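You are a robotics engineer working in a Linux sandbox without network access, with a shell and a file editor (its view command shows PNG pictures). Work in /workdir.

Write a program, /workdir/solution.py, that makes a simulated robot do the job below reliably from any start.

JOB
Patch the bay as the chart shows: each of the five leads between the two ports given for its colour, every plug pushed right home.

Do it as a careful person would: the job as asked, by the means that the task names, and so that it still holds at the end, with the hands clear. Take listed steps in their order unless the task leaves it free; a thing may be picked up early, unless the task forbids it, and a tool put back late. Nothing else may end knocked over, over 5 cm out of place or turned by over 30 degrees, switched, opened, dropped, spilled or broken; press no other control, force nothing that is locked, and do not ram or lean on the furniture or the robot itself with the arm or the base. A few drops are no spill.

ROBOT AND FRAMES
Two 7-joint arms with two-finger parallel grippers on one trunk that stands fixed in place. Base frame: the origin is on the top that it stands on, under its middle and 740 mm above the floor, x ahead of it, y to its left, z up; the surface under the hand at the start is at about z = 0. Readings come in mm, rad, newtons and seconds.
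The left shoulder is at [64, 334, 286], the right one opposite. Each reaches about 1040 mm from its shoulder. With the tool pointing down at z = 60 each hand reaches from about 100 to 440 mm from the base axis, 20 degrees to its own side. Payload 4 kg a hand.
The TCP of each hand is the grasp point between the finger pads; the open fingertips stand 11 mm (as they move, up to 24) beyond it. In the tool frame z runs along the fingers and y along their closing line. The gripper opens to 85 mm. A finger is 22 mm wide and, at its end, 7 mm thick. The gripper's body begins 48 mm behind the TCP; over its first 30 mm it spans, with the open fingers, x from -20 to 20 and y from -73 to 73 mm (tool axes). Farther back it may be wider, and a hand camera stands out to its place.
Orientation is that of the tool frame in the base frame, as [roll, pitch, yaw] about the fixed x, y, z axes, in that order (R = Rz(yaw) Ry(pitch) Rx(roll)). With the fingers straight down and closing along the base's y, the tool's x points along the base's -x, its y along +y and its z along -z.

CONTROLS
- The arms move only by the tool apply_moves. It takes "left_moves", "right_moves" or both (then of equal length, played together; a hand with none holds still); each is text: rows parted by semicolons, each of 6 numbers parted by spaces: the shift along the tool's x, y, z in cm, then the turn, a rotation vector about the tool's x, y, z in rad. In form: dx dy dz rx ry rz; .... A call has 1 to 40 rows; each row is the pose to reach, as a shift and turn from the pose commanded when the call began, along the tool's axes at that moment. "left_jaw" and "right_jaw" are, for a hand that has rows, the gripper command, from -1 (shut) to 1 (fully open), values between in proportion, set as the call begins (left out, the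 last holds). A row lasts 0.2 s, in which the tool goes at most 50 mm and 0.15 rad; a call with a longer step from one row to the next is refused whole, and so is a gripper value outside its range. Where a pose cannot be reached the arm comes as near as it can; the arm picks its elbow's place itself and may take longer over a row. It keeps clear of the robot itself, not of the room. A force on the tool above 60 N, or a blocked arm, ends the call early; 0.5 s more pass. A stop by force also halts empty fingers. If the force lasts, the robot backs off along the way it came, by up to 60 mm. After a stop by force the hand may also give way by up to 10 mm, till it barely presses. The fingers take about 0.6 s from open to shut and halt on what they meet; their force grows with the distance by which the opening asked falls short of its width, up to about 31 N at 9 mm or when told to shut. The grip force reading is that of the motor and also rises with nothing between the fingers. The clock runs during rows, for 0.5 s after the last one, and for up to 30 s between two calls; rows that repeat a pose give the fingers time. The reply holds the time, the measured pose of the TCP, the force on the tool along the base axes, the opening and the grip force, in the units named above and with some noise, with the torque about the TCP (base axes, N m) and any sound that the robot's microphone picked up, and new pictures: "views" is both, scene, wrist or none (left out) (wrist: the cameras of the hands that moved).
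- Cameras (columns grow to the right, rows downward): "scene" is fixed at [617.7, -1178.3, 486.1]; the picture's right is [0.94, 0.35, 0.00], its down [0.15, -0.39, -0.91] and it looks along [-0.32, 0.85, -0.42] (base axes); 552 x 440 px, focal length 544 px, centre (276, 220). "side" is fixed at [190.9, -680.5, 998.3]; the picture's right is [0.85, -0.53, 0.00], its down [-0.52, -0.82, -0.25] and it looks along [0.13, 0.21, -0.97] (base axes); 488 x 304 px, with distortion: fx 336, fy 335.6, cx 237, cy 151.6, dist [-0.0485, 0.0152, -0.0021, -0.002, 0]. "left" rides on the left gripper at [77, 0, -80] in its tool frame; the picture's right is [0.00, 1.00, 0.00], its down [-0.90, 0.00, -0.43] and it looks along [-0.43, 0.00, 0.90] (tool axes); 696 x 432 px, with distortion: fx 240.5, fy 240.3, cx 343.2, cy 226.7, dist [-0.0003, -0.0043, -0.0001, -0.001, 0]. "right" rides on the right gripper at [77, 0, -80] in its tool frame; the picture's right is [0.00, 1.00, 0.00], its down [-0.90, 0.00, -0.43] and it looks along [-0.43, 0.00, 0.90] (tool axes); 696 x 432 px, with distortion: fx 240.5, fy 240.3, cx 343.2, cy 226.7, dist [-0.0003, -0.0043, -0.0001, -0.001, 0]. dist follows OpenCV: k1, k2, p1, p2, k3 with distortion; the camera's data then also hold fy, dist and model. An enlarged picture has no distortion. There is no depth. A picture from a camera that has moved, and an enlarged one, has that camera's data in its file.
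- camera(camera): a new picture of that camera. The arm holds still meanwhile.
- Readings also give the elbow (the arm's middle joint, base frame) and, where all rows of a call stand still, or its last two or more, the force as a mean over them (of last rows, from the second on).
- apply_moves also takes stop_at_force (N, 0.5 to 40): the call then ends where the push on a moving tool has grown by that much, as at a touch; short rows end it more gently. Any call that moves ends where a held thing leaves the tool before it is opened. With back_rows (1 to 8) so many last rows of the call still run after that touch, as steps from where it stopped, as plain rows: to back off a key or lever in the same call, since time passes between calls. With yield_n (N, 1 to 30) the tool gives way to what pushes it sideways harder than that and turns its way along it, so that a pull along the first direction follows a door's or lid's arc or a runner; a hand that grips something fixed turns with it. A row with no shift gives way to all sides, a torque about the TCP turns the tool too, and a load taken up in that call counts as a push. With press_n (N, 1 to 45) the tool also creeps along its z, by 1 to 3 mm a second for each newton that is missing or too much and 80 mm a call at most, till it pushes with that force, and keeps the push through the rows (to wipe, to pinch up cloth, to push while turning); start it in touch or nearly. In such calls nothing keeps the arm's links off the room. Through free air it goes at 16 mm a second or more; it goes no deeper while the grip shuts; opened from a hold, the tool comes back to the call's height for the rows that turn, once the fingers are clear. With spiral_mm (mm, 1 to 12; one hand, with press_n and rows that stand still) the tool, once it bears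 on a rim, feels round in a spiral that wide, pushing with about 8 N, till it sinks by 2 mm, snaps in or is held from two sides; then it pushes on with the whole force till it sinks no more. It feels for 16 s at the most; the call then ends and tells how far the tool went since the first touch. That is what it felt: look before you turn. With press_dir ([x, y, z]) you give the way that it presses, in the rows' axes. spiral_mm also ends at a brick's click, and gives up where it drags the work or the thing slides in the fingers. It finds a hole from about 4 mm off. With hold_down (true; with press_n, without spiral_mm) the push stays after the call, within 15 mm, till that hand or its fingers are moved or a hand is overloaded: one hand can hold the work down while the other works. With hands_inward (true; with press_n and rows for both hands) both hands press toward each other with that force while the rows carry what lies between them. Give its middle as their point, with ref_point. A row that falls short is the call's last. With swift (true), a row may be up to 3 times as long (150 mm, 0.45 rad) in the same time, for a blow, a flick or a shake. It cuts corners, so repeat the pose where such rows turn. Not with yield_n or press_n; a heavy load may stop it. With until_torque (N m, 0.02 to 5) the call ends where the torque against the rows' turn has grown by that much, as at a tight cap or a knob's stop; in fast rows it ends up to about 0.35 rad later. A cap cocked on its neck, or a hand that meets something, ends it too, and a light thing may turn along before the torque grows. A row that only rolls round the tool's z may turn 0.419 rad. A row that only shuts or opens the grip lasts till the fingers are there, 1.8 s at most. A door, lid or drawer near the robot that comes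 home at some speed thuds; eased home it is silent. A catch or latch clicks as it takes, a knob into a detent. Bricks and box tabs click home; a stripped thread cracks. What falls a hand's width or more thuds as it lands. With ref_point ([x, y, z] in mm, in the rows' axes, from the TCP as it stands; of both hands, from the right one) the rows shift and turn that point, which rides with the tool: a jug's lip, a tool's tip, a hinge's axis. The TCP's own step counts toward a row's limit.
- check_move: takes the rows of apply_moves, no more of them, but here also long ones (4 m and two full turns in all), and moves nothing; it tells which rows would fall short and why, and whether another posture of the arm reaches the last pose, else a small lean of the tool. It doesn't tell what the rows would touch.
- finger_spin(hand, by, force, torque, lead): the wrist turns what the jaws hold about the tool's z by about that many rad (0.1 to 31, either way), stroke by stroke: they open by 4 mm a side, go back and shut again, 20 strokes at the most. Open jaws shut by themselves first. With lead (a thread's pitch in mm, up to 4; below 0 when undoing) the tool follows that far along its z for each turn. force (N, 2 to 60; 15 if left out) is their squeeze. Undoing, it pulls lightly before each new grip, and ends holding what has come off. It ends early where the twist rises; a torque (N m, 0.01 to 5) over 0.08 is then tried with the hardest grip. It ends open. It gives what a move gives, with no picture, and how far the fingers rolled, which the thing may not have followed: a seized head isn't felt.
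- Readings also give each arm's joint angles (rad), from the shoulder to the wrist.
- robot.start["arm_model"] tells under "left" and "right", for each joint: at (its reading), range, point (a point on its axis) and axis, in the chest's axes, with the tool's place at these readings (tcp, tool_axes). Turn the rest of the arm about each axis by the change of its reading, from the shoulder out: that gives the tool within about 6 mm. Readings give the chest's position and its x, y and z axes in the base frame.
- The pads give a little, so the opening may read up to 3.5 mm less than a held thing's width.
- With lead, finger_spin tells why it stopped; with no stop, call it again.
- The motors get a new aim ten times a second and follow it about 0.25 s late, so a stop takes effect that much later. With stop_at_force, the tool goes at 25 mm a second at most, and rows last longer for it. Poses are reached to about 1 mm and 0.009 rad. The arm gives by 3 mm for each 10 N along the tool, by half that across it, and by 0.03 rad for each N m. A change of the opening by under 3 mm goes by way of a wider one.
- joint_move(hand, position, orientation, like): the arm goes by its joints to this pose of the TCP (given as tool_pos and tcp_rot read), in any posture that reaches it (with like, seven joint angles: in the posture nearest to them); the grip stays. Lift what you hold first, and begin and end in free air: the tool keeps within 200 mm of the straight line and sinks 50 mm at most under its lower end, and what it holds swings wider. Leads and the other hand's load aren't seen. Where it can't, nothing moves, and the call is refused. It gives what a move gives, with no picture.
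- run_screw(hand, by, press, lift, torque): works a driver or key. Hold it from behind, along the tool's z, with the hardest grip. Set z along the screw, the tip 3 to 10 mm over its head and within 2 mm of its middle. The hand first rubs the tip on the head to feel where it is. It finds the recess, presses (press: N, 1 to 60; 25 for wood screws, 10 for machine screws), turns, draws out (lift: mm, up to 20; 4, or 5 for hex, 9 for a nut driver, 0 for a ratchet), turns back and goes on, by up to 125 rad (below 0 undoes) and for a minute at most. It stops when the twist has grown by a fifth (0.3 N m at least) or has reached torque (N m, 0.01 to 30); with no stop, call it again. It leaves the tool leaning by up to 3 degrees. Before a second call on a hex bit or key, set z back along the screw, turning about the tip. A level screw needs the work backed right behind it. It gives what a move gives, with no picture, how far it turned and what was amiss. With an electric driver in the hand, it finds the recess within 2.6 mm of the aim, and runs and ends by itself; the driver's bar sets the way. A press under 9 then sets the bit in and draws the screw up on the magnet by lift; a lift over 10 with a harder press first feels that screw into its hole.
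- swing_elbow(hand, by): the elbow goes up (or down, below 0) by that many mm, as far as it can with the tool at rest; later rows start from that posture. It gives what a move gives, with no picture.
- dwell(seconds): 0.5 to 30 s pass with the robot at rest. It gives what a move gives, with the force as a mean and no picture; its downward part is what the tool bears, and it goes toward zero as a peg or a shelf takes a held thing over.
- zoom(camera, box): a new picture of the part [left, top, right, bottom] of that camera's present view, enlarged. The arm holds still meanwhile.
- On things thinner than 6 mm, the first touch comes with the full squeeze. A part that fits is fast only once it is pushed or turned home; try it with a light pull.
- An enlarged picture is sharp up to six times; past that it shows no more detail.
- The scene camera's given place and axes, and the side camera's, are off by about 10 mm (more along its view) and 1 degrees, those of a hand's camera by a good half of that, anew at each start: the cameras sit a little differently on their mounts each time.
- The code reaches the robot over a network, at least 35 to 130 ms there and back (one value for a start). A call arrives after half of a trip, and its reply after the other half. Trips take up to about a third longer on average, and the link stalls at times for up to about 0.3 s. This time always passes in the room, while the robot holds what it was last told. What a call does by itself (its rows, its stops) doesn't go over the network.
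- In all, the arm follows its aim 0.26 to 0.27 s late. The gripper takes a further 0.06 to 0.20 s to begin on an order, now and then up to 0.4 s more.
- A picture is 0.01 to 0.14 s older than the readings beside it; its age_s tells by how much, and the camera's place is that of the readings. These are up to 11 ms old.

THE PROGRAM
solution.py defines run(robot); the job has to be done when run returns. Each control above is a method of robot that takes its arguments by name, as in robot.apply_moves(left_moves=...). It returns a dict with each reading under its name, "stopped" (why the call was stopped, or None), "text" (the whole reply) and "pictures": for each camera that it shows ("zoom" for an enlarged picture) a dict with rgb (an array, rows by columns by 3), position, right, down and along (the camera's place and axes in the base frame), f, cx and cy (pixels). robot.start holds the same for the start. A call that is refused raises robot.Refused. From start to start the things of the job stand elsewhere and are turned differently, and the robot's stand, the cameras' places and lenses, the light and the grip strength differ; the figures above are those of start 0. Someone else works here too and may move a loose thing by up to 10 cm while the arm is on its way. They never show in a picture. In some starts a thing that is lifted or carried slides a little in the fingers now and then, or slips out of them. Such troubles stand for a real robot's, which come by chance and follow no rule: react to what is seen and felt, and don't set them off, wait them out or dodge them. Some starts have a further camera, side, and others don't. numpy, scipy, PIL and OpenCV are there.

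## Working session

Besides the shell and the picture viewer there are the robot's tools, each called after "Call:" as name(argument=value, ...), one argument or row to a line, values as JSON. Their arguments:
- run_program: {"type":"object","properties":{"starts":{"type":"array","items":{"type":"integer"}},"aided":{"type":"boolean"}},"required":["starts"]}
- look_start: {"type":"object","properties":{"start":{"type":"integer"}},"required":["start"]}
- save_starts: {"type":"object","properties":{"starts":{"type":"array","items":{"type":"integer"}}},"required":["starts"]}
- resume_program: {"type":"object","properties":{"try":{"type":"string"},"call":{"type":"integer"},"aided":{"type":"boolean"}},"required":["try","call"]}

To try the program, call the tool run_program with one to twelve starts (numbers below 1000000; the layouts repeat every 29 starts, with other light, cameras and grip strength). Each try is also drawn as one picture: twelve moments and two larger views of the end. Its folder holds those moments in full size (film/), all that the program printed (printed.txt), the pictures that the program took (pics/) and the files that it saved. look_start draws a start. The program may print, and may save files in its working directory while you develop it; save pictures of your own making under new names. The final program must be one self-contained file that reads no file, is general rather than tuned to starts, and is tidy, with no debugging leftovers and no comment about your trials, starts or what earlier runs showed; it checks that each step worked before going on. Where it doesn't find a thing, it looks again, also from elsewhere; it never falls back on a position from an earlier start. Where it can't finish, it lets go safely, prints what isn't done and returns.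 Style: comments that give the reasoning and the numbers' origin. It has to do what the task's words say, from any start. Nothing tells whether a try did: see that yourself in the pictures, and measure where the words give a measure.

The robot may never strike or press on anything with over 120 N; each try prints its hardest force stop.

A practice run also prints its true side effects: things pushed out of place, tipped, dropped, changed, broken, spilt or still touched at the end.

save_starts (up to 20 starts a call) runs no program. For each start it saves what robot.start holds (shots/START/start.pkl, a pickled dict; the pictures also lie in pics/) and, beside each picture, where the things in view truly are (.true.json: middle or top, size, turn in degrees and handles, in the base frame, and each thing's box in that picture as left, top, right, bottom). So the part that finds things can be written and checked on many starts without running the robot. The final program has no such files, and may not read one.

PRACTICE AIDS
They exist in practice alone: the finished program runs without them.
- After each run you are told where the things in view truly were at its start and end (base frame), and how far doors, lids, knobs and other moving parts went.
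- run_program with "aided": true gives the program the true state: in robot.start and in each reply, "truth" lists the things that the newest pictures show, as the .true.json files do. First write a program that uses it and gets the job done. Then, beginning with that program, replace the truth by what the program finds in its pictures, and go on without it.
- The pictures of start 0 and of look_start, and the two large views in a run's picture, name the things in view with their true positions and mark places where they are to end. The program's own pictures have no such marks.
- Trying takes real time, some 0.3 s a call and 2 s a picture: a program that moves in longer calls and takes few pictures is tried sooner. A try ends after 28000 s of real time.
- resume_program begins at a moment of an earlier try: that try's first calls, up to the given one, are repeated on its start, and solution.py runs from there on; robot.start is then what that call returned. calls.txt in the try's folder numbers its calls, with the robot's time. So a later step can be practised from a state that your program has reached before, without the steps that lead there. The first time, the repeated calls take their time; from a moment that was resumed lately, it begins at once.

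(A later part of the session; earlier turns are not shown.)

```bash
cd /workdir; cat dev/p1*.py
```

```text
"""Patch the bay as the chart shows, with the right arm and its hand camera.

The camera is first calibrated on the bay's own ports and the chart is read.
Then, plug by plug: survey the table, look closely at the next plug, grip its
barrel (or first lift it into the open by its cord, if it lies badly), carry it
to its port, aim by sight and push until it snaps. Every move near the bay
stops at a light touch, because the bay stands loose and must not be dragged.
Lengths are in mm, angles in rad, forces in N.
"""
import collections
import contextlib
import functools
import itertools
import re

import cv2
import numpy as np
from scipy.optimize import least_squares
from scipy.spatial.transform import Rotation

UP = np.array([0.0, 0.0, 1.0])

# The bay's sizes, measured in calibrated pictures. Bay coordinates: x along the
# front from port 1 to port 12, y into the bay (0 on the front), z up.
BAY_LENGTH, BAY_DEPTH, BAY_HEIGHT = 483.0, 110.0, 88.0
PORT_X = np.r_[-209.5 + 37.0 * np.arange(6), 24.5 + 37.0 * np.arange(6)]
PORT_Z = 40.0
NUT_FLATS, NUT_HOLE = 13.4, 7.6
LABEL_X, LABEL_Z = (7.0, 227.0), (54.5, 83.5)  # the two white strips over the ports

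# The arm. Its wrist stays between 243 mm (elbow folded) and 730 mm (stretched) from the shoulder.
SHOULDER = np.array([64.0, -334.0, 286.0])
WRIST_TO_TCP, WRIST_NEAREST, WRIST_FURTHEST = 309.5, 252.0, 700.0
POSTURE = np.array([0.8, 0.33, 1.05, 1.7, -0.15, 1.4, -2.8])  # as at the start, with the hand straight out; the elbow 90 mm inwards
TOUCH = 5.0  # N; five times the force reading's noise, and a third of what drags the bay
SAFE_Z = 125.0  # a TCP this high keeps the fingertips 13 mm over the bay


class Trouble(Exception):
    """A step did not work out."""


def unit(v):
    return v / np.linalg.norm(v)


def level(v):
    return unit(v * [1, 1, 0])


def turn(rotvec):
    return Rotation.from_rotvec(rotvec).as_matrix()


def rotvec(matrix):
    return Rotation.from_matrix(matrix).as_rotvec()


def heading(angle):
    return np.stack([np.cos(angle), np.sin(angle), np.zeros_like(angle, float)], -1)


def angle_between(a, b):
    """The turn about the vertical from a to b."""
    return np.arctan2(np.cross(a, b)[..., 2], np.sum((a * b)[..., :2], -1))


def apart(a, b):
    """The distance as seen from above."""
    return np.linalg.norm((a - b)[..., :2], axis=-1)


def grip_axes(ahead, tilt=0.0, roll=0.0):
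    """Tool axes for fingers that close across the level direction `ahead`,
    with the camera behind them. tilt leans the wrist back, roll leans it to
    the right."""
    z = np.sin(tilt) * ahead - np.cos(tilt) * UP
    x = -np.cos(tilt) * ahead - np.sin(tilt) * UP
    return turn(ahead * roll) @ np.c_[x, np.cross(z, x), z]


# ---------------------------------------------------------------- pictures

class View:
    """One picture with its camera. `mount` is the camera's error on its
    mount: a shift and a rotation vector in the camera's own axes."""

    def __init__(self, picture, mount):
        self.rgb = np.ascontiguousarray(picture["rgb"])
        self.size = np.array(self.rgb.shape[1::-1])
        self.focal = np.array([picture["f"], picture.get("fy", picture["f"])])
        # The given centre counts from the picture's corner, arrays from the first pixel's middle.
        self.centre = np.array([picture["cx"], picture["cy"]]) - 0.5
        self.dist = np.array(picture.get("dist", np.zeros(5)), float)
        u, _, vt = np.linalg.svd(np.c_[picture["right"], picture["down"], picture["along"]])
        self.given_axes = u @ vt
        self.given_place = np.array(picture["position"], float)
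        self.remount(mount)

    def remount(self, mount):
        self.place = self.given_place + self.given_axes @ mount[:3]
        self.axes = self.given_axes @ turn(mount[3:])

    def project(self, points):
        d = (points - self.place) @ self.axes
        depth = np.maximum(d[..., 2], 1e-3)
        x, y = d[..., 0] / depth, d[..., 1] / depth
        if self.dist.any():
            k1, k2, p1, p2 = self.dist[:4]
            r2 = np.minimum(x * x + y * y, 4.0)  # the lens model only holds within the picture
            radial = 1 + k1 * r2 + k2 * r2 * r2
            x, y = (x * radial + 2 * p1 * x * y + p2 * (r2 + 2 * x * x),
                    y * radial + p1 * (r2 + 2 * y * y) + 2 * p2 * x * y)
        return np.clip(np.stack([x, y], -1) * self.focal + self.centre, -1e4, 1e4)

    def holds(self, pixels, margin=1.0):
        return np.all((pixels >= margin) & (pixels <= self.size - 1 - margin), -1)

    def sample(self, points, image=None):
        """The picture's values at a 2-D grid of points, and where they lie inside it."""
        pixels = self.project(points).astype(np.float32)
        values = cv2.remap(self.rgb if image is None else image, pixels[..., 0], pixels[..., 1],
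                           cv2.INTER_LINEAR, borderMode=cv2.BORDER_REPLICATE)
        return values, self.holds(pixels)

    def outline(self, points):
        """The pixels that the convex body with these corners covers."""
        mask = np.zeros(self.rgb.shape[:2], np.uint8)
        cv2.fillConvexPoly(mask, cv2.convexHull(np.round(self.project(points) * 4).astype(np.int32)), 1, shift=2)
        return mask > 0


def grid(origin, across, along, xs, ys):
    return origin + np.asarray(xs)[None, :, None] * across + np.asarray(ys)[:, None, None] * along


# --------------------------------------------------------------------- arm

def fingertip(gap):
    """How far the fingertips stand beyond the TCP: 11 mm when open, 24 when shut."""
    return 11 + 13 * np.sqrt(max(1 - (gap / 86) ** 2, 0))


def wrist_distance(place, axes):
    return np.linalg.norm(place - WRIST_TO_TCP * axes[:, 2] - SHOULDER)


def winding(place, axes):
    """The hand's heading, counted counter-clockwise from the arm's own. The last
    joint allows about -0.2 to 5.4."""
    return (angle_between(place - WRIST_TO_TCP * axes[:, 2] - SHOULDER, -axes[:, 0]) + 0.6) % (2 * np.pi) - 0.6


def eased(place, axes):
    """The same pose, leant away from the shoulder or towards it as far as the elbow needs."""
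    away = turn(np.cross(UP, level(place - SHOULDER)) * 0.02)
    for _ in range(45):
        distance = wrist_distance(place, axes)
        if WRIST_NEAREST <= distance <= WRIST_FURTHEST:
            break
        axes = (away if distance < WRIST_NEAREST else away.T) @ axes
    return place, axes


class Arm:
    """An arm, moved to poses (place, axes) in the base frame."""

    def __init__(self, robot, side):
        self.robot, self.side = robot, side
        self.mount = np.zeros(6)
        self.take(robot.start)
        self.first = (self.view, self.place, self.axes)

    def take(self, reply):
        self.place = np.array(reply[self.side + "_tool_pos"], float)
        self.axes = Rotation.from_euler("xyz", reply[self.side + "_tcp_rot"]).as_matrix()
        self.force = np.array(reply[self.side + "_wrist_force"], float)
        self.gap = float(reply[self.side + "_finger_gap"])
        self.elbow, self.joints = np.array(reply[self.side + "_elbow"]), np.array(reply[self.side + "_joint angles"])
        self.winding = winding(self.place, self.axes)  # the last joint tells whether the hand is a whole turn further
        self.winding += 2 * np.pi * round((self.joints[6] - POSTURE[6] - self.winding) / (2 * np.pi))
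        self.stopped = reply["stopped"]
        self.snapped = bool(re.search(r"heard:.*snap", reply["text"]))
        picture = (reply.get("pictures") or {}).get(self.side)
        self.view = View(picture, self.mount) if picture else None

    def rows(self, poses, step, hold=0):
        """Rows through the poses. They count from the measured pose, so each
        move also takes out what the last one missed."""
        rows, last = [], np.zeros(6)
        for place, axes in poses:
            goal = np.r_[self.axes.T @ (place - self.place), rotvec(self.axes.T @ axes)]
            count = int(np.ceil(max(np.linalg.norm((goal - last)[:3]) / step,
                                    np.linalg.norm((goal - last)[3:]) / 0.12, 1)))
            rows += [last + (goal - last) * (k + 1) / count for k in range(count)]
            last = goal
        return [" ".join("%.5f" % v for v in np.r_[row[:3] / 10, row[3:]]) for row in rows + [last] * hold]

    def follow(self, poses, guard=None, hold=0, gap=None, look=False, **options):
        """Go through the poses; with a guard, slowly and only until the push has
        grown by so many N. Returns whether the move ran to its end."""
        rows = self.rows(poses, 40 if guard is None else 20, max(hold, look))  # a picture needs the arm at rest
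        if len(rows) > 40:  # too many for one call
            half = poses[:len(poses) // 2] or [eased((self.place + poses[0][0]) / 2, self.axes)]
            return (self.follow(half, guard, gap=gap) and np.linalg.norm(self.place - half[-1][0]) < 25
                    and self.follow(poses[len(poses) // 2:], guard, hold, look=look))
        if guard is not None:
            options["stop_at_force"] = float(guard)
        if gap is not None:
            options[self.side + "_jaw"] = float(np.clip(gap / 42.5 - 1, -1, 1))
        if look:
            options["views"] = "wrist"
        self.take(self.robot.apply_moves(**{self.side + "_moves": ";".join(rows)}, **options))
        return not self.stopped

    def go(self, poses, **options):
        """Follow the poses, and insist on getting there."""
        for way in (poses, poses[-1:]):  # a fast move may end some mm off
            if not self.follow(way, **options):
                raise Trouble("the hand met something on its way")
            if self.is_at(*poses[-1], slack=5 if "look" in options else 1):  # a picture knows where it was taken
                return
        raise Trouble("the arm fell short of a pose")

    def is_at(self, place, axes, slack=1):
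        """The arm stops short without a word where it would meet the robot's body."""
        return np.linalg.norm(self.place - place) < 6 * slack and np.linalg.norm(rotvec(self.axes.T @ axes)) < 0.06 * slack

    def is_twisted(self):
        """The elbow wanders as the hand goes round in loops, and takes the other joints towards their limits."""
        outwards = level(self.place - WRIST_TO_TCP * self.axes[:, 2] - SHOULDER)
        return self.joints[1] < 0 or not 30 < np.cross(outwards, self.elbow - SHOULDER)[2] < 190

    def untwist(self):
        like = POSTURE + np.r_[angle_between(heading(0), self.place - SHOULDER), np.zeros(5), winding(self.place, self.axes)]
        self.take(self.robot.joint_move(hand=self.side, position=self.place.tolist(), like=like.tolist(),
                                        orientation=Rotation.from_matrix(self.axes).as_euler("xyz").tolist()))

    def set_gap(self, gap):
        self.follow([(self.place, self.axes)], gap=gap, hold=3)

    def press(self, way, force):
        """Push along a direction until the held thing goes no further, feeling round for a hole if it meets a rim."""
        self.follow([(self.place, self.axes)], hold=2, press_n=force, spiral_mm=4, press_dir=(self.axes.T @ way).tolist())

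    def rise(self, first=()):
        """Go up to the safe height. A taut cord clings to the rubber pads and would drag the
        bay along, so wherever something pulls, the hand gives way to it and sinks a little."""
        for _ in range(6):
            if self.place[2] > SAFE_Z - 3 and np.linalg.norm(self.force) < 3.5:
                return
            if np.linalg.norm(self.force[:2]) > 2:
                self.follow([(self.place + level(self.force) * 15 - UP * np.clip(self.place[2] - 45, 0, 30), self.axes)],
                            guard=2 * TOUCH)
                first = ()
            place = first[-1][0] if first else self.place
            self.follow([*first, eased(np.r_[place[:2], max(place[2], SAFE_Z)], self.axes)], guard=TOUCH - 1)
            first = ()

    def hover(self, place, axes, **options):
        """Go to a pose over the top of everything, turning the way that the last joint allows."""
        self.rise()
        swing = winding(place, axes) - self.winding
        for _ in range(int(abs(swing) / 2)):
            self.follow([eased((self.place + place) / 2, turn(UP * np.sign(swing) * 1.8) @ self.axes)])
        self.go([(place, axes)], **options)

    def reaches(self, poses):
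        """Whether the robot says that it could go through these poses from here."""
        swing = winding(*poses[0]) - self.winding
        vias = [eased((self.place + poses[0][0]) / 2, turn(UP * swing * share) @ self.axes) for share in (0.3, 0.6)]
        rows, last = [], np.zeros(3)
        for place, axes in vias * bool(abs(swing) > 2) + poses:
            spin = rotvec(self.axes.T @ axes)
            if np.linalg.norm(spin - last) > np.pi:  # the same turn, counted the other way round
                spin -= 2 * np.pi * unit(spin)
            rows.append(" ".join("%.5f" % v for v in np.r_[self.axes.T @ (place - self.place) / 10, spin]))
            last = spin
        return "short" not in self.robot.check_move(**{self.side + "_moves": ";".join(rows)})["text"]

    def zoom(self, points, times):
        """A picture round some points, enlarged so many times or as far as they all show."""
        view, place, axes = self.first  # the camera rides on the hand, so any picture tells where a point shows
        view.remount(self.mount)
        pixels = view.project(place + (np.atleast_2d(points) - self.place) @ self.axes @ axes.T)
        half = view.size / 2 * np.clip((np.ptp(pixels, axis=0) / view.size).max(), 1 / times, 1)
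        middle = np.clip((pixels.min(0) + pixels.max(0)) / 2, half, view.size - half)
        box = [int(v) for v in np.r_[middle - half, middle + half]]
        return View(self.robot.zoom(camera=self.side, box=box)["pictures"]["zoom"], self.mount)

    def shown(self, view, slack):
        """Where the hand itself may show in its picture: the pads, their links
        and the body, as slices (half width in x, y from, y to, z) grown by `slack`."""
        mask = np.zeros(view.rgb.shape[:2], bool)
        tip, half = fingertip(self.gap), self.gap / 2
        for side in (-1, 1):
            for slices in ([(11, half, half + 14, tip), (11, half, half + 14, tip - 38)],
                           [(19, half - 1, half + 20, tip - 36), (19, 5, 73, -55), (19, half, half + 32, tip - 45)],
                           [(30, 0, 40, -50), (38, 0, 73, -72)]):
                box = [(x * (width + slack), side * y, z + slack) for width, inner, outer, z in slices
                       for x in (-1, 1) for y in (inner - slack, outer + slack)]
                mask |= view.outline(self.place + np.array(box) @ self.axes.T)
        return mask


# --------------------------------------------------------------------- bay

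class Bay:
    """The bay's frame: the middle of its front's lower edge and its turn."""

    def __init__(self, x, y, yaw):
        self.numbers = np.array([x, y, yaw])
        self.origin = np.array([x, y, 0.0])
        self.along = heading(yaw)
        self.inward = heading(yaw + np.pi / 2)
        self.axes = np.c_[self.along, self.inward, UP]

    def point(self, x, y, z):
        return self.origin + self.axes @ np.array([x, y, z], float)

    def local(self, points):
        return (points - self.origin) @ self.axes

    def port(self, index):
        return self.point(PORT_X[index], 0, PORT_Z)

    def corners(self):
        return np.array([self.point(x, y, z) for x in (-BAY_LENGTH / 2, BAY_LENGTH / 2)
                         for y in (0, BAY_DEPTH) for z in (0, BAY_HEIGHT)])

    def moved_from(self, other):
        return np.linalg.norm(self.corners() - other.corners(), axis=1).max()


def darkness(view, hidden):
    """1 where a picture with the bay in it is as black as the bay, -1 where it is not, 0 where hidden."""
    light = np.log(cv2.GaussianBlur(view.rgb.max(2).astype(np.float32), (0, 0), 1.0) + 4)
    black, usual = np.percentile(light[~hidden], [4, 60])
    return np.clip((black + 0.45 * (usual - black) - light) * 5, -1, 1).astype(np.float32) * ~hidden


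def fit_outline(view, dark, guesses):
    """Shift the bay, from each guess, until its outline covers the most black and its
    labels the least. Returns the best fit, or None if what that covers is not the bay."""
    def parts(trial):
        labels = np.zeros(dark.shape, bool)
        if trial.local(view.place)[1] < 0:
            for side in (-1, 1):
                labels |= view.outline(np.array([trial.point(side * x, 0, z) for x in LABEL_X for z in LABEL_Z]))
        return dark[view.outline(trial.corners()) & ~labels], dark[labels]

    def score(trial):
        box, labels = parts(trial)
        return box.sum() - labels.sum()

    def climb(bay):
        for size in (16, 8, 4, 2, 1):
            changes = np.array([[*bay.along[:2], 0], [*bay.inward[:2], 0], [0, 0, 2 / BAY_LENGTH]]) * size
            for _ in range(10):
                best = max([bay] + [Bay(*(bay.numbers + change)) for change in (*changes, *-changes)], key=score)
                if best is bay:
                    break
                bay = best
        return bay

    bay = max(map(climb, guesses), key=score)
    box = parts(bay)[0]
    return bay if np.sum(box > 0) > max(3000, 2 * np.sum(box < 0)) else None


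def find_bay(view, hidden):
    """The black box of the bay's size anywhere in a picture from above, or None."""
    dark = darkness(view, hidden)
    # A bar of the bay's size is turned in steps over a 5 mm map at two thirds of the bay's height.
    steps = np.arange(-700, 700, 5.0)
    middle = np.r_[view.place[:2], 60.0]
    plan, inside = view.sample(grid(middle, heading(0), heading(np.pi / 2), steps, steps), dark)
    plan[~inside] = 0
    x, y = np.meshgrid(np.arange(-56, 57) * 5.0, np.arange(-56, 57) * 5.0)
    best = (-np.inf,)
    for yaw in np.radians(np.arange(0, 180, 6)):
        beyond = np.maximum(np.abs(x * np.cos(yaw) + y * np.sin(yaw)) - BAY_LENGTH / 2,
                            np.abs(y * np.cos(yaw) - x * np.sin(yaw)) - BAY_DEPTH / 2)
        bar = (beyond < 0) - 0.7 * ((beyond > 15) & (beyond < 40))
        _, score, _, spot = cv2.minMaxLoc(cv2.filter2D(plan, -1, bar.astype(np.float32)))
        best = max(best, (score, yaw, spot))
    _, yaw, spot = best
    centre = middle + np.r_[steps[spot[0]], steps[spot[1]], 0]
    if heading(yaw + np.pi / 2) @ (centre - SHOULDER) < 0:  # the front is the side towards the arm
        yaw -= np.pi
    # The bar only covers the black top, which seems to lie the further back the lower it is seen from.
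    fronts = [centre - heading(yaw + np.pi / 2) * (BAY_DEPTH / 2 + shift) for shift in (-30, -10, 10, 30)]
    return fit_outline(view, dark, [Bay(*front[:2], yaw) for front in fronts])


def find_nuts(view, bay, reach, ports=(0, 11)):
    """Centres of the hexagon nuts within `reach` of a stretch of the port row
    (as bay x, bay z, match), from the picture laid flat on the bay's front."""
    cell = 0.33
    xs = np.arange(PORT_X[ports[0]] - reach - 12, PORT_X[ports[-1]] + reach + 12, cell)
    zs = np.arange(PORT_Z - reach - 12, PORT_Z + reach + 12, cell)
    front, inside = view.sample(grid(bay.origin, bay.along, UP, xs, zs), view.rgb.astype(np.float32).mean(2))
    half = int(10 / cell)
    x, z = np.meshgrid(np.arange(-half, half + 1) * cell, np.arange(-half, half + 1) * cell)
    flat = np.max([np.abs(x * np.cos(a) + z * np.sin(a)) for a in np.radians([0, 60, 120])], 0)
    nut = np.clip((NUT_FLATS / 2 - flat) / cell + 0.5, 0, 1)
    nut *= np.clip((np.hypot(x, z) - NUT_HOLE / 2) / cell + 0.5, 0, 1)
    match = cv2.matchTemplate(front, cv2.GaussianBlur(nut.astype(np.float32), (0, 0), 0.6 / cell), cv2.TM_CCOEFF_NORMED)
    whole = cv2.erode(inside.astype(np.uint8), np.ones((2 * half + 1,) * 2, np.uint8))[half:-half, half:-half] > 0
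    peaks = (match == cv2.dilate(match, np.ones((31, 31), np.uint8))) & (match > 0.6) & whole
    nuts = []
    for row, col in np.argwhere(peaks[1:-1, 1:-1]) + 1:
        offsets = [0.5 * (a - c) / min(a - 2 * b + c, -1e-9)
                   for a, b, c in (match[row, col - 1:col + 2], match[row - 1:row + 2, col])]
        nuts.append((xs[col + half] + offsets[0] * cell, zs[row + half] + offsets[1] * cell, match[row, col]))
    return np.array(nuts).reshape(-1, 3)


def number_ports(view, bay):
    """Sightings (view, port, pixel) of the ports where the bay is only roughly
    known: the wider gap between ports 6 and 7 and the row's ends tell which is which."""
    nuts = find_nuts(view, bay, 35)
    nuts = nuts[nuts[:, 2] > 0.78]  # a nut matches with about 0.95, the printed O of "OUT" with 0.73
    best = (0, [])
    for first, index, scale in itertools.product(nuts, range(len(PORT_X)), np.arange(0.85, 1.16, 0.02)):
        off = np.abs(nuts[:, 0, None] - first[0] - (PORT_X - PORT_X[index]) * scale)
        near = (off.min(1) < 5) & (np.abs(nuts[:, 1] - first[1]) < 4 + 0.06 * np.abs(nuts[:, 0] - first[0]))
        best = max(best, (np.sum(6 - off.min(1)[near]), list(zip(np.flatnonzero(near), off.argmin(1)[near]))))
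    return [(view, port, view.project(bay.point(nuts[k, 0], 0, nuts[k, 1]))) for k, port in best[1]]


def sight_ports(view, bay, reach):
    """Sightings of the ports whose nuts show clearly within `reach` of their expected places."""
    sightings = []
    for x, z, match in find_nuts(view, bay, reach):
        port = int(np.argmin(np.abs(PORT_X - x)))
        if match > 0.86 and np.hypot(x - PORT_X[port], z - PORT_Z) < reach:
            sightings.append((view, port, view.project(bay.point(x, 0, z))))
    return sightings


def fit_bay(sightings, bay, mount, free_mount):
    """The bay's pose, and if free the camera's mounting error, that best explain
    the sightings. Returns both and the mean miss in mm."""
    views = list({id(view): view for view, _, _ in sightings}.values())
    groups = [(view, np.array([i for v, i, _ in sightings if v is view]),
               np.array([p for v, _, p in sightings if v is view])) for view in views]

    def misses(numbers):
        trial, out = Bay(*numbers[:3]), []
        for view, indices, pixels in groups:
            view.remount(numbers[3:] if free_mount else mount)
            ports = trial.origin + PORT_X[indices, None] * trial.along + PORT_Z * UP
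            depth = np.clip((ports - view.place) @ view.axes[:, 2], 50, 400)
            out.append((view.project(ports) - pixels) * depth[:, None] / view.focal)
        # The mount is good to some 6 mm and 0.6 degrees, a sighting to 0.15 mm.
        return np.r_[np.concatenate(out).ravel(), numbers[3:] / np.repeat([6.0, 0.01], 3) * 0.15]

    fit = least_squares(misses, np.r_[bay.numbers, mount], loss="soft_l1", f_scale=0.3,
                        x_scale=[1, 1, 0.005, 1, 1, 1, 0.005, 0.005, 0.005])
    miss = np.linalg.norm(misses(fit.x)[:-6].reshape(-1, 2), axis=1).mean()
    return Bay(*fit.x[:3]), (fit.x[3:] if free_mount else mount), miss
```

```bash
cd /workdir; cat dev/p2_see.py
```

```text
# ----------------------------------------------------------------- colours

COLOURS = ("red", "yellow", "green", "blue", "purple")
# Each colour as (log R/G, log B/G), counted from midway between the table top
# and neutral grey, so that the lamp's colour and strength drop out.
HUES = np.array([[1.17, -0.03], [0.10, -1.29], [-0.86, -0.57], [-0.68, 0.77], [0.39, 0.88]], np.float32)
TABLE_TO_MIDWAY = np.array([-0.06, 0.165], np.float32)
COLOURED = 0.42  # share of the full colour from which a pixel counts; greys and tables stay under 0.3


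def chroma(rgb):
    logs = np.log(cv2.GaussianBlur(rgb.astype(np.float32), (0, 0), 0.6) + 7)  # the offset quiets the grain in the dark
    return logs[..., [0, 2]] - logs[..., 1:2]


def find_neutral(view, bay):
    """The colour midway between grey and the table top, which fills most of the space before the bay."""
    rgb, inside = view.sample(grid(bay.origin, bay.along, bay.inward, np.arange(-200, 200, 4), np.arange(-200, -20, 4)))
    return np.median(chroma(rgb)[inside], 0) + TABLE_TO_MIDWAY


def colour_shares(rgb, neutral):
    """For each pixel and lead colour, how much of that colour it shows (0 to about 1)."""
    offset = chroma(rgb) - neutral
    along = offset @ (HUES / np.linalg.norm(HUES, axis=1, keepdims=True)).T
    shares = along / np.linalg.norm(HUES, axis=1)
    return np.where(along >= along.max(-1, keepdims=True), shares, 0).astype(np.float32)


def colour_labels(shares):
    return np.where(shares.max(-1) > COLOURED, shares.argmax(-1), -1)


def disc(radius):
    return cv2.getStructuringElement(cv2.MORPH_ELLIPSE, (2 * radius + 1,) * 2)


# ------------------------------------------------------------------- chart

def read_chart(view, neutral, rightwards):
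    """The two ports of each colour, from the chart's drawing of the bay, where
    each plug is a coloured dot on the row of ports. Returns None if unclear."""
    labels = colour_labels(colour_shares(view.rgb, neutral))
    dots = []
    for colour in range(len(COLOURS)):
        # A dot is a thick spot: it is the widest place of the line that ends in it.
        width = cv2.GaussianBlur(cv2.distanceTransform((labels == colour).astype(np.uint8), cv2.DIST_L2, 5), (0, 0), 1)
        peaks = (width == cv2.dilate(width, disc(12))) & (width > 4.5)
        for blob in cv2.connectedComponentsWithStats(cv2.dilate(peaks.astype(np.uint8), disc(6)))[3][1:]:
            dots.append((*blob, colour))
    dots = np.array(dots).reshape(-1, 3)
    for a, b in itertools.combinations(dots[:, :2], 2):
        length = np.linalg.norm(b - a)
        along = (b - a) * np.sign((b - a) @ rightwards) / max(length, 1)
        row = dots[np.abs((dots[:, :2] - a) @ [along[1], -along[0]]) < 0.012 * length]
        if sorted(row[:, 2]) != sorted(2 * list(range(len(COLOURS)))):
            continue
        row = row[np.argsort(row[:, :2] @ along)]
        places = row[:, :2] @ along / length
        # The drawing is spaced as the bay is, with its wider gap after port 6; a parabola allows for perspective.
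        fits = sorted((np.polyfit(PORT_X[list(ports)], places, 2, full=True)[1][0], ports)
                      for ports in itertools.combinations(range(len(PORT_X)), len(row)))
        if fits[0][0] < 0.25 * fits[1][0]:
            return {colour: [port for port, dot in zip(fits[0][1], row) if dot[2] == colour]
                    for colour in range(len(COLOURS))}
    return None


# ------------------------------------------------------------------- plugs

# A lead's sizes, measured in calibrated pictures. Places along a plug count backwards
# from its shoulder, the barrel's front, which meets the nut when the plug is home.
PIN, BARREL, TAIL, CORD = 30.0, 34.0, 10.0, 370.0
PIN_RADIUS, BARREL_RADIUS = 3.2, 7.0


class Plug:
    def __init__(self, colour, shoulder, ahead, score=0.0):
        self.colour, self.shoulder, self.ahead, self.score = colour, shoulder, ahead, score
        self.side = unit(np.cross(ahead, UP))
        self.top = np.cross(self.side, ahead)

    def at(self, back):
        return self.shoulder - np.multiply.outer(back, self.ahead)

    def rings(self, *sections):
        """Points round the axis, for sections given as (place along it, radius)."""
        angles = np.linspace(0, 2 * np.pi, 36, endpoint=False)
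        circle = np.outer(np.cos(angles), self.side) + np.outer(np.sin(angles), self.top)
        return np.concatenate([self.at(back) + radius * circle for back, radius in sections])

    def shown(self, view, slack):
        radius = BARREL_RADIUS + slack
        return view.outline(self.rings((-slack, radius), (BARREL + slack, radius), (BARREL + TAIL, 3 + slack)))


class Plan:
    """A picture laid flat at the height of a lying plug's axis: a map in bay
    coordinates with 1 mm to a pixel. A close look only counts near its middle,
    where raised cords still show in their true places; `around` fills in the rest."""
    CORNER, SIZE = np.array([-450, -380]), (850, 500)

    def __init__(self, view, bay, neutral, hidden, around=None):
        self.bay, self.around = bay, around
        self.points = grid(bay.origin + BARREL_RADIUS * UP, bay.along, bay.inward,
                           self.CORNER[0] + np.arange(self.SIZE[0]), self.CORNER[1] + np.arange(self.SIZE[1]))
        self.rgb, self.known = view.sample(self.points)
        self.known &= view.sample(self.points, hidden.astype(np.uint8))[0] == 0
        self.light = np.log(self.rgb.max(2).astype(np.float32) + 7)
        if around is not None:
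            self.known &= apart(self.points, view.place) < 130
            self.rgb[~self.known] = around.rgb[~self.known]
            self.light[~self.known] = around.light[~self.known]
            self.known |= around.known
        self.shares = colour_shares(self.rgb, neutral) * self.known[..., None]
        self.labels = colour_labels(self.shares)
        wood = np.linalg.norm(chroma(self.rgb) - neutral + TABLE_TO_MIDWAY, axis=2) < 0.22
        self.off_table = cv2.morphologyEx((~wood & (self.labels < 0)).astype(np.uint8), cv2.MORPH_OPEN, disc(9)) > 0

    def pixels(self, points):
        return np.round(self.bay.local(points)[..., :2] - self.CORNER).astype(np.int32)

    def read(self, image, points):
        col, row = np.moveaxis(self.pixels(points), -1, 0)
        return image[np.clip(row, 0, image.shape[0] - 1), np.clip(col, 0, image.shape[1] - 1)]

    def stroke(self, points, radius):
        """The pixels within `radius` of the line through the points."""
        mask = np.zeros(self.known.shape, np.uint8)
        return cv2.polylines(mask, [self.pixels(points)], False, 1, int(2 * radius)) > 0

    def presence(self, colour):
        """1 where the colour shows, 0 where it does not, and a half where it could be hidden."""
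        present = np.clip((self.shares[..., colour] - COLOURED) * 4 + 0.5, 0, 1)
        present[~self.known | ((self.labels >= 0) & (self.labels != colour))] = 0.5
        return present


def spots(backs, sides):
    return np.array(list(itertools.product(backs, sides)), float)


# Spots of a lying plug's picture, as (back from the shoulder, sideways), with the weight of its colour there.
PLUG_PATTERN = [(spots(np.linspace(2, 32, 11), (-2, 2)), 0.35),
                (spots((36, 38, 40, 42), (-1.5, 0, 1.5)), 0.25),
                (spots((46, 49, 52), (0,)), 0.1),
                (spots((-4, -7, -10), (-4, -1.5, 0, 1.5, 4)), -0.35),
                (spots(np.linspace(2, 32, 6), (-10.5, 10.5)), -0.3),
                (spots((39, 42), (-7, 7)), -0.15)]
FLANKS = [spots(np.linspace(2, 32, 11), (side,)) for side in (-4.7, 4.7)]  # a cord cannot cover both at once
PIN_SPOTS = spots(np.linspace(-27, -8, 6), (-1, 1))
BESIDE_PIN = spots(np.linspace(-27, -8, 6), (-9, 9))


def find_plugs(plan, colour, count):
    """Up to `count` plugs of a colour that lie on the table, the clearest first.
    A free plug scores about 1.5, one under other cords about 1."""
    present = plan.presence(colour)
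    thick = cv2.blur((plan.labels == colour).astype(np.float32), (11, 11)) > 0.58  # a cord fills at most half
    middles = plan.points[thick]
    middles = middles[::len(middles) // 1500 + 1]
    if not len(middles) or not count:
        return []
    angles = np.radians(np.arange(0, 360, 6))
    scores = np.zeros((len(middles), len(angles)))
    for k, angle in enumerate(angles):
        def read(image, where):
            offsets = np.outer(BARREL / 2 - where[:, 0], heading(angle)) + np.outer(where[:, 1], heading(angle - np.pi / 2))
            return plan.read(image, middles[:, None] + offsets)
        scores[:, k] = sum(weight * read(present, where).mean(1) for where, weight in PLUG_PATTERN)
        scores[:, k] += 0.65 * np.minimum(*(read(present, flank) for flank in FLANKS)).mean(1)
        darker_pin = read(plan.light, BESIDE_PIN).mean(1) - read(plan.light, PIN_SPOTS).mean(1)
        scores[:, k] += 0.15 * np.clip(darker_pin / 0.3, -1, 1)
    plugs = []
    while len(plugs) < count and scores.max() > 0.8:
        i, k = np.unravel_index(scores.argmax(), scores.shape)
        ahead = heading(angles[k])
        plugs.append(Plug(colour, middles[i] + ahead * BARREL / 2, ahead, scores[i, k]))
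        offsets = middles - middles[i]
        scores[(np.abs(offsets @ ahead + 20) < 44) & (np.abs(offsets @ plugs[-1].side) < 11)] = 0  # barrel and tail
    return plugs


STRIDE = 4


def trace_cord(plan, colour, start, way, length):
    """Points STRIDE apart along the smoothest line of a colour that leaves `start`
    this way, for as far as it shows. The likeliest 150 lines are followed at a time."""
    present = cv2.GaussianBlur(plan.presence(colour), (0, 0), 1.0)
    bends = np.linspace(-0.45, 0.45, 9)  # the tightest bend of a cord has a radius of about 10 mm
    lines, angles, scores = start[None, None], np.arctan2(way[1:2], way[:1]), np.zeros(1)
    best = (0, lines[0])
    for _ in range(int(length / STRIDE)):
        parents = np.repeat(np.arange(len(lines)), len(bends))
        angles = (angles[:, None] + bends).ravel()
        ends = lines[parents, -1] + STRIDE * heading(angles)
        seen = plan.read(present, ends)
        seen[(apart(lines[parents, :-6], ends[:, None]) < 5).any(1)] = 0.3  # a line gains nothing by doubling back
        scores = (scores[:, None] - 1.5 * bends ** 2).ravel() + seen - 0.53
        order = np.argsort(-scores)
        cells = np.round(np.c_[ends[:, :2] / 1.5, angles / 0.15]) @ [1e7, 1e3, 1]
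        keep = order[np.sort(np.unique(cells[order], return_index=True)[1])[:150]]
        lines, angles, scores = np.concatenate([lines[parents[keep]], ends[keep, None]], 1), angles[keep], scores[keep]
        if scores[0] > best[0]:
            best = (scores[0], lines[0])
    return best[1]


def trace_lead(plan, plug):
    """Points STRIDE apart along a lead, from a plug's shoulder back. The cord is followed
    in the survey, which has no seams, and then drawn onto its place in a close look."""
    way = -level(plug.ahead)
    path = plug.shoulder + np.outer(np.arange(0, BARREL + TAIL, STRIDE), way)
    path = np.r_[path, trace_cord(plan.around or plan, plug.colour, path[-1] + way * STRIDE, way, CORD / 2)]
    if plan.around:
        ridge = cv2.GaussianBlur((plan.labels == plug.colour).astype(np.float32), (0, 0), 2.5)
        shifts = np.arange(-12, 12.1, 0.5)
        lines = path[:, None] + np.cross(np.gradient(path, axis=0) / STRIDE, UP)[:, None] * shifts[:, None]
        path = lines[np.arange(len(path)), np.argmax(plan.read(ridge, lines) - 0.0015 * shifts ** 2, 1)]
    return path


def outline_edges(view, shares, foreign, plug, reach):
    """Where the barrel ends in the picture, searched up to `reach` across its expected
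    outline. Returns the outline's points in the plug's own axes, their outward normals
    in the picture, the edge pixels found and the pixels to a mm."""
    points = plug.rings((0, BARREL_RADIUS - 0.5), (0.8, BARREL_RADIUS), (BARREL - 0.8, BARREL_RADIUS),
                        (BARREL, BARREL_RADIUS - 0.5))
    pixels = view.project(points)
    corners = cv2.convexHull(pixels.astype(np.float32), returnPoints=False)[:, 0]
    per_mm = view.focal[0] / ((plug.at(BARREL / 2) - view.place) @ view.axes[:, 2])
    rim, normals = [], []
    for a, b in zip(corners, np.roll(corners, -1)):
        edge = pixels[b] - pixels[a]
        length = np.linalg.norm(edge) / per_mm
        if length < 0.3:
            continue
        normal = unit(np.array([edge[1], -edge[0]]))
        normal *= np.sign(normal @ (pixels[a] - pixels.mean(0)))
        count = int(np.ceil(length / 1.5))
        rim += [points[a] + (points[b] - points[a]) * (k + 0.5) / count for k in range(count)]
        normals += [normal] * count
    rim, normals = np.array(rim), np.array(normals)
    steps = np.arange(-reach - 1.5, reach + 1.5, 0.1)
    lines = (view.project(rim)[:, None] + normals[:, None] * steps[:, None] * per_mm).astype(np.float32)
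    own, spoilt, rgb = (cv2.remap(image, lines[..., 0], lines[..., 1], cv2.INTER_LINEAR)
                        for image in (shares, foreign, view.rgb.astype(np.float32)))

    def fall(profile, value, near):
        """Where a profile falls through the value, nearest to an index."""
        falls = np.flatnonzero((profile[:-1] >= value) & (profile[1:] < value))
        if not len(falls):
            return np.nan
        i = falls[np.argmin(np.abs(falls - near))]
        return i + (profile[i] - value) / (profile[i] - profile[i + 1])

    keep, found = [], []
    for k, profile in enumerate(own):
        end = fall(profile, 0.5 * (np.percentile(profile, 90) + max(np.percentile(profile, 10), 0.1)), len(steps) / 2)
        if profile.max() < COLOURED + 0.1 or profile[-5:].mean() > COLOURED or not 10 <= end < len(steps) - 11:
            continue
        # The colour's end leans towards the darker side; halfway from the inner to the outer pixel value does not.
        inner, outer = rgb[k, int(end) - 10], rgb[k, int(end) + 10]
        end = fall((rgb[k] - (inner + outer) / 2) @ (inner - outer), 0, end)
        edge = lines[k, 0] + end * (lines[k, 1] - lines[k, 0])
        if view.holds(edge, 3) and spoilt[k, max(int(end) - 10, 0):int(end) + 12].max() < 0.3:
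            keep.append(k)
            found.append(edge)
    rim = (rim[keep] - plug.shoulder) @ np.c_[plug.ahead, plug.side, plug.top]
    return rim, normals[keep], np.array(found).reshape(-1, 2), per_mm


def fit_outline_of_plug(view, shares, foreign, guess, freedom):
    def moved(change):  # turns are about the barrel's middle
        ahead = turn(guess.top * change[3] + guess.side * change[4]) @ guess.ahead
        middle = guess.at(BARREL / 2) + np.c_[guess.ahead, guess.side, guess.top] @ change[:3]
        return Plug(guess.colour, middle + ahead * BARREL / 2, ahead)

    def misses(trial):
        plug = moved(trial)
        points = plug.shoulder + rim @ np.array([plug.ahead, plug.side, plug.top])
        off = np.sum((found - view.project(points)) * normals, 1) / per_mm
        off -= (normals @ across) ** 2 * np.interp(-rim[:, 0], (0, BARREL), trial[5:])
        return np.r_[off / np.sqrt(1 + np.abs(off) / (0.15 * reach)), trial / np.r_[freedom, 0.5, 0.5] * 0.5]

    across = unit(view.project(guess.at(BARREL / 2) + guess.side) - view.project(guess.at(BARREL / 2)))
    # The last two numbers: how much too wide the barrel looks at either end, as its flanks lie in shade.
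    change = np.zeros(7)
    for reach in (3.5, 2.0, 1.2):
        rim, normals, found, per_mm = outline_edges(view, shares, foreign, moved(change), reach)
        if len(rim) < 15:
            return Plug(guess.colour, guess.shoulder, guess.ahead)
        change = least_squares(misses, change, x_scale=[1, 1, 1, 0.03, 0.03, 1, 1]).x
    plug = moved(change)
    agree = np.abs(misses(change)[:len(rim)]) < 0.3
    # A whole outline has about 75 points. Only those round the barrel's ends fix it lengthwise.
    at_ends = np.sum(agree & (np.abs(rim[:, 0] + BARREL / 2) > BARREL / 2 - 1))
    plug.score = agree.sum() / 75 * min(0.5 + at_ends / 16, 1)
    return plug


def fit_plug(view, neutral, guesses, freedom):
    """Fit a barrel's outline to the picture, from one guess after the other until
    it fits well. `freedom` tells how far a guess may be off: ahead, sideways, up,
    turn and pitch. The plug's score is the share of its outline that agrees."""
    shares = colour_shares(view.rgb, neutral)
    labels = colour_labels(shares)
    colour = guesses[0].colour
    own, foreign = np.ascontiguousarray(shares[..., colour]), ((labels >= 0) & (labels != colour)).astype(np.float32)
    best = None
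    for guess in guesses:
        plug = fit_outline_of_plug(view, own, foreign, guess, freedom)
        if best is None or plug.score > best.score + 0.08:  # the likelier guesses come first
            best = plug
        if best.score > 0.72:
            break
    return best
```

```bash
cd /workdir; cat dev/p3_plan.py
```

```text
# ---------------------------------------------------------------- planning

PAD, FINGER = 22.0, 7.0  # a fingertip's width and thickness
PLUG_GAP, CORD_GAP = 22.0, 13.0  # openings that leave 4 mm on either side of a barrel and of a cord
# (tilt, roll) of the hand, the liked ones first. A slight lean backwards keeps the knuckles off
# the bay and lets the camera see past the pin. Past 0.2 of roll one pad misses the barrel.
LEANS = sorted(itertools.product((0.08, 0, -0.1, 0.2, -0.2, 0.35, -0.3, -0.4), (0, 0.1, -0.1, 0.2, -0.2)),
               key=lambda lean: abs(lean[0] - 0.08) + 2 * abs(lean[1]))


@functools.cache
def hand_points(gap):
    """Points that fill the hand, in the tool frame."""
    tip, half = fingertip(gap), gap / 2
    boxes = [(-11, 11, half, half + FINGER, tip - 6, tip, 5),  # x, y and z from and to, and the points' spacing
             (-11, 11, half, half + 14, tip - 38, tip - 6, 6),
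             (-19.5, 19.5, 0, half + 20, tip - 45, tip - 36, 8),
             (-19.5, 19.5, 0, half + 32, -48, tip - 45, 8),
             (-20, 20, 0, 65, -78, -48, 12),
             (-68, 40, 0, 50, -135, -85, 25),
             (55, 100, 0, 25, -100, -65, 25)]  # the camera
    points = np.array([point for *ends, step in boxes for point in itertools.product(
        *(np.linspace(low, high, int(np.ceil((high - low) / step)) + 1) for low, high in zip(ends[::2], ends[1::2])))])
    return np.r_[points, points * [1, -1, 1]]


def hand_room(bay, filled, place, axes, gap):
    """How far the hand stays from the bay, from the plugs in the `filled` ports and
    from the chart. All count as standing on the table, so this holds for the way down too."""
    x, y, z = bay.local(place + hand_points(round(gap)) @ axes.T).T
    blocks = [(0, BAY_LENGTH / 2, 0, BAY_DEPTH, BAY_HEIGHT), (0, 260, BAY_DEPTH + 15, 400, 340)]
    blocks += [(PORT_X[port], BARREL_RADIUS, -BARREL - TAIL, 0, PORT_Z + BARREL_RADIUS) for port in filled]
    return min(np.max([np.abs(x - middle) - half, near - y, y - far, z - top], 0).min()
               for middle, half, near, far, top in blocks)


def axes_of_plug(ahead):
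    """The axes of a plug between the pads, in the tool frame: ahead, to the right and down."""
    side = unit(np.cross([0, 0, 1.0], ahead))
    return np.c_[ahead, side, np.cross(ahead, side)]


def deepest(shoulder, ahead):
    """How far the pin of a plug, given in the tool frame, can go in before the hand meets the bay's front."""
    forward, _, down = ((hand_points(2 * int(BARREL_RADIUS)) - shoulder) @ axes_of_plug(ahead)).T
    return PIN - forward[PORT_Z - down < BAY_HEIGHT + 3].max()


def grip_pose(point, axes, gap, floor=0.8):
    """The pose with the point midway between the fingers and their lowest corner at the height `floor`."""
    corners = np.array([(x, y, fingertip(gap)) for x in (-PAD / 2, PAD / 2) for y in (-gap / 2 - FINGER, gap / 2 + FINGER)])
    height = floor - (corners @ axes[2]).min()
    return point + axes[:, 2] * (height - point[2]) / axes[2, 2], axes


def arch(ports):
    """Where a finished lead will lie, in bay x and y: 40 mm straight out of both
    plugs, then a V with what is left of the cord."""
    left, right = PORT_X[ports[0]] + 12, PORT_X[ports[1]] - 12
    apex = -85 - np.sqrt(max((CORD / 2 - 45) ** 2 - ((right - left) / 2) ** 2, 0))
    corners = np.array([(left - 12, 0), (left - 12, -44), (left, -85), ((left + right) / 2, apex),
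                        (right, -85), (right + 12, -44), (right + 12, 0)])
    return np.concatenate([np.linspace(a, b, 20) for a, b in zip(corners, corners[1:])]).astype(np.float32)


def lead_order(bay, chart, plugs):
    """The order of the leads in which the finished ones cover the waiting plugs least."""
    def cover(done, waiting):
        cost = 0.0
        for plug in plugs[waiting]:
            inside = cv2.pointPolygonTest(arch(chart[done]), tuple(bay.local(plug.at(22))[:2]), True)
            cost += np.clip((35 - abs(inside)) / 20, 0, 1) + 0.3 * (inside > 0)
        return cost

    costs = {pair: cover(*pair) for pair in itertools.permutations(plugs, 2)}
    return min(itertools.permutations(plugs), key=lambda order: sum(costs[pair] for pair in itertools.combinations(order, 2)))


class Grip:
    """A pose at the table with its opening, and the poses that draw the lead free from there."""

    def __init__(self, cost, point, pose, gap, draw):
        self.cost, self.point, self.pose, self.gap, self.draw = cost, point, pose, gap, draw


def distances(mask):
    return cv2.distanceTransform((~mask).astype(np.uint8), cv2.DIST_L2, 3)


def lack(value, wanted):
    return np.maximum(wanted - value, 0)


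def obstacles(plan, colour, plugs):
    """Where fingers cannot come down: on cords of other colours, on these plugs and where nothing is seen."""
    taken = ((plan.labels >= 0) & (plan.labels != colour)) | ~plan.known
    for plug in plugs:  # pins have no colour, and a barrel is high enough to meet the pad's thicker backing
        taken |= plan.stroke(plug.at(np.array([-PIN + 2, 0])), PIN_RADIUS + 1)
        taken |= plan.stroke(plug.at(np.array([8, BARREL - 8])), BARREL_RADIUS + 3)
    return taken


def landings(plan, taken):
    """Places all over the table for a plug's shoulder, its headings there, and how awkward each would be."""
    x, y, yaw = (a.ravel() for a in np.meshgrid(np.arange(-330, 260, 12), np.arange(-330, -70, 12), np.arange(-2, 2.1, 0.2)))
    shoulders = plan.bay.origin + np.c_[x, y, 0 * x] @ plan.bay.axes.T
    aheads = heading(yaw + np.pi / 2) @ plan.bay.axes.T
    space, table = distances(taken), distances(plan.off_table | ~plan.known)

    def least(image, *backs):
        return np.min([plan.read(image, shoulders - aheads * back) for back in backs], 0)

    # The fingers need 20 mm beside the barrel's axis, and a plug lands up to 20 mm off.
    costs = lack(least(space, 10, 25, 40), 40) / 4 + lack(least(space, -30, -10, 60), 25) / 6 + lack(least(table, -30, 40), 30) / 2
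    costs += 6 * lack(angle_between(shoulders - SHOULDER, aheads), 0.2) + lack(apart(shoulders - aheads * 25, SHOULDER), 300) / 20
    return shoulders, aheads, costs


def far_landing(plan, colour, port, other_port):
    """Where the far pin of a hanging lead should touch down when its other plug goes to `port`, and how
    awkward that is. The pin ends 320 mm from there, and the cord's bend turns the plug 0.55 towards the bay."""
    shoulders, aheads, costs = landings(plan, obstacles(plan, colour, [plug for plug in plan.plugs if plug.colour != colour]))
    pins, tail = shoulders + aheads * PIN, plan.bay.point(PORT_X[port], -BARREL - TAIL, 0)
    costs += np.abs(apart(pins, tail) - 320) / 8 + 12 * np.abs(angle_between(pins - tail, aheads) - 0.55 * np.sign(other_port - port))
    costs += lack(-plan.bay.local(pins)[:, 1], 200) / 10  # finished leads reach that far out
    return pins[np.argmin(costs)], costs.min()


class Site:
    """The surroundings of one loose plug and its cord, and the ways to get hold of them."""

    def __init__(self, plan, filled, plug, failed):
        self.plan, self.bay, self.filled, self.plug, self.failed = plan, plan.bay, filled, plug, failed
        self.path = trace_lead(plan, plug)
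        own = plan.stroke(self.path[1:9], BARREL_RADIUS + 3) | plan.stroke(self.path, 5)
        self.crossing = (plan.labels >= 0) & ~((plan.labels == plug.colour) & own)
        self.strung = plan.strung & (plan.labels != plug.colour)
        others = [other for other in plan.plugs if other.colour != plug.colour or apart(other.at(17), plug.at(17)) > 10]
        self.taken = obstacles(plan, plug.colour, others)
        self.space = distances(self.taken | self.crossing)

    def under_fingers(self, image, point, ahead, gap, drawn=0.0):
        """An image's values at the fingertips and between them, also on their way if they are drawn back."""
        where = spots(np.arange(-PAD / 2 - drawn, PAD / 2 + 1, 2), np.linspace(-gap / 2 - FINGER, gap / 2 + FINGER, 11))
        return self.plan.read(image, point + where @ np.array([ahead, np.cross(ahead, UP)]))

    def free(self, point, ahead, gap):
        """How far everything else stays from the fingers. A cord that lay between them would be carried along."""
        if any(apart(point, spot) < 5 for spot in self.failed):
            return -1.0
        return self.under_fingers(self.space, point, ahead, gap).min()

    def allows(self, poses, gap):
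        windings = np.array([winding(*pose) for pose in poses])
        return (windings.min() > -0.15 and windings.max() < 5.0 and np.abs(np.diff(windings)).max() < 2.6
                and all(wrist_distance(*pose) >= WRIST_NEAREST and hand_room(self.bay, self.filled, *pose, gap) >= 3
                        for pose in poses))

    def retreat(self, back):
        """How far the plug must be drawn back to come out from under what crosses it before the fingers."""
        ahead = np.arange(-PIN - 10, back - PAD / 2)
        band = self.plug.at(ahead)[:, None] + np.arange(-3, 4)[:, None] * self.plug.side
        covered = self.plan.read(self.crossing, band).mean(1) > 0.4
        return ahead[covered].max() + PIN + 20 if covered.any() else 0.0

    def pick_ups(self):
        """Grips from which the plug can go straight into a port, the best first. With the pads 27 mm
        behind the shoulder they hold 18 mm of the barrel, and the knuckles stay off the bay when it is home."""
        plug, grips = self.plug, []
        if plug.score < 0.4 or abs(angle_between(self.bay.inward, plug.ahead)) > 2.3:
            return []
        # Where the last joint does not turn far enough, the fingers come down askew and turn the plug as they shut.
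        skew = min(lack(winding(plug.shoulder, grip_axes(level(plug.ahead))), 0.1), 0.55)
        ahead, gap = turn(UP * skew) @ level(plug.ahead), PLUG_GAP + 28 * skew
        for back in range(9, 31, 3):
            point = plug.at(back)
            free, retreat = self.free(point, ahead, gap), self.retreat(back)
            if free < 1.5:
                continue
            # Drawn 7 mm high, the fingertips pass over cords on the table; one that hangs from the bay needs 50 mm.
            if retreat and self.under_fingers(self.strung, point, ahead, 2 * BARREL_RADIUS + 6, retreat + 4).any():
                draw = [UP * 50, UP * 60 - ahead * (retreat + 25)]
            else:
                draw = [UP * 7 - ahead * retreat]
            for tilt, roll in LEANS:
                place, axes = grip_pose(point, grip_axes(ahead, tilt, roll), gap, max(0.8, point[2] - 14))
                poses = [(place + shift, axes) for shift in (0, *draw)]
                # A port holds a plug that is half in, so that it can be gripped afresh for the rest of the way.
                if deepest(axes.T @ (point + ahead * back - place), axes.T @ ahead) >= PIN / 2 and self.allows(poses, gap):
                    cost = abs(back - 25) / 10 + 3 * abs(tilt - 0.08) + 6 * abs(roll) + lack(free, 7) / 3 + len(draw)
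                    grips.append(Grip(cost, point, poses[0], gap, poses[1:]))
                    break
        return sorted(grips, key=lambda grip: grip.cost)

    def shifts(self, near=None):
        """Grips along the lead that lift the plug out and lay it down in a better place, the best first."""
        shoulders, aheads, landing_costs = landings(self.plan, self.taken)
        landing_costs += apart(shoulders, self.plug.shoulder) / 150 + 0.5 * np.abs(angle_between(self.plug.ahead, aheads))
        table, clear = distances(self.plan.off_table | ~self.plan.known), distances(self.taken)
        seated = [self.bay.port(port) - self.bay.inward * (BARREL + TAIL)
                  for port, colour in self.filled.items() if colour == self.plug.colour]
        # A loose lead that is let go near the table's edge slides off; one that hangs from a port cannot.
        margin, grips = 15 if seated else 60, []
        for index in range(4, min(len(self.path) - 3, 140 // STRIDE), 2):  # from further back, the other end would rise too
            point, ahead, back = self.path[index], level(self.path[index - 3] - self.path[index + 3]), index * STRIDE
            gap = PLUG_GAP if back < BARREL + TAIL + PAD / 2 else CORD_GAP
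            free = self.free(point, ahead, gap)
            if (free < len(seated) or self.plan.read(self.plan.labels, point) != self.plug.colour
                    or self.plan.read(table, point) < 10 or (near is not None and apart(point, near) > 40)):
                continue
            # The plug hangs from the fingers, touches down with its pin and trails behind as the hand sinks.
            ends = shoulders - aheads * back
            heights = np.full(len(ends), max(back + 15.0, 55.0))
            costs = landing_costs + lack(self.plan.read(table, ends), margin) + lack(apart(ends, SHOULDER), 230) / 15
            costs += lack(self.plan.read(clear, ends), 15) / 5 + lack(-self.bay.local(ends)[:, 1], 90)
            for tail in seated:  # 45 mm of the cord go into its bends
                rest, span = CORD + TAIL + BARREL - back - 45, np.maximum(apart(ends, tail), apart(point, tail))
                heights = np.clip(PORT_Z + np.sqrt(np.maximum(rest ** 2 - span ** 2, 0)), 55, heights)
                costs += lack(heights, back) / 25 + lack(rest, apart(ends, tail))
            best = int(np.argmin(costs))
            # Where the rest of the cord runs under a finished lead, lifting it would take that one along.
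            threaded = min(self.plan.read(self.strung, self.path[index:]).sum(), 3)
            covered = gap == PLUG_GAP and self.retreat(back) > 0
            crowded = np.mean(self.under_fingers(self.space, point, ahead, gap) < 1)  # a last resort
            # Even a poor landing leaves the plug on top, so a clean grip counts for more.
            cost = costs[best] / 2 + back / 60 + lack(free, 8) / 2.5 + threaded + 2 * covered + 20 * np.sqrt(crowded)
            spin = turn(UP * angle_between(ahead, aheads[best]))
            backwards = np.clip(self.plan.read(table, point) - margin, 0, heights[best] / 4)
            for (tilt, roll), sense in itertools.product(LEANS, (1, -1)):
                if gap == CORD_GAP and abs(roll) > 0.1:  # the higher pad would miss a cord
                    continue
                place, axes = grip_pose(point, grip_axes(sense * ahead, tilt, roll), gap)
                end = ends[best] + spin @ (place - point) + UP * (point[2] + (4 if back < BARREL else 10))
                draw = [eased(place + UP * heights[best] - ahead * backwards, axes),
                        eased(end + UP * heights[best] + aheads[best] * 0.3 * back, spin @ axes), eased(end, spin @ axes)]
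                if self.allows([(place, axes), *draw], gap):
                    grips.append(Grip(cost + 2 * abs(tilt - 0.08) + 4 * abs(roll), point, (place, axes), gap, draw))
                    break
        return sorted(grips, key=lambda grip: grip.cost)
```

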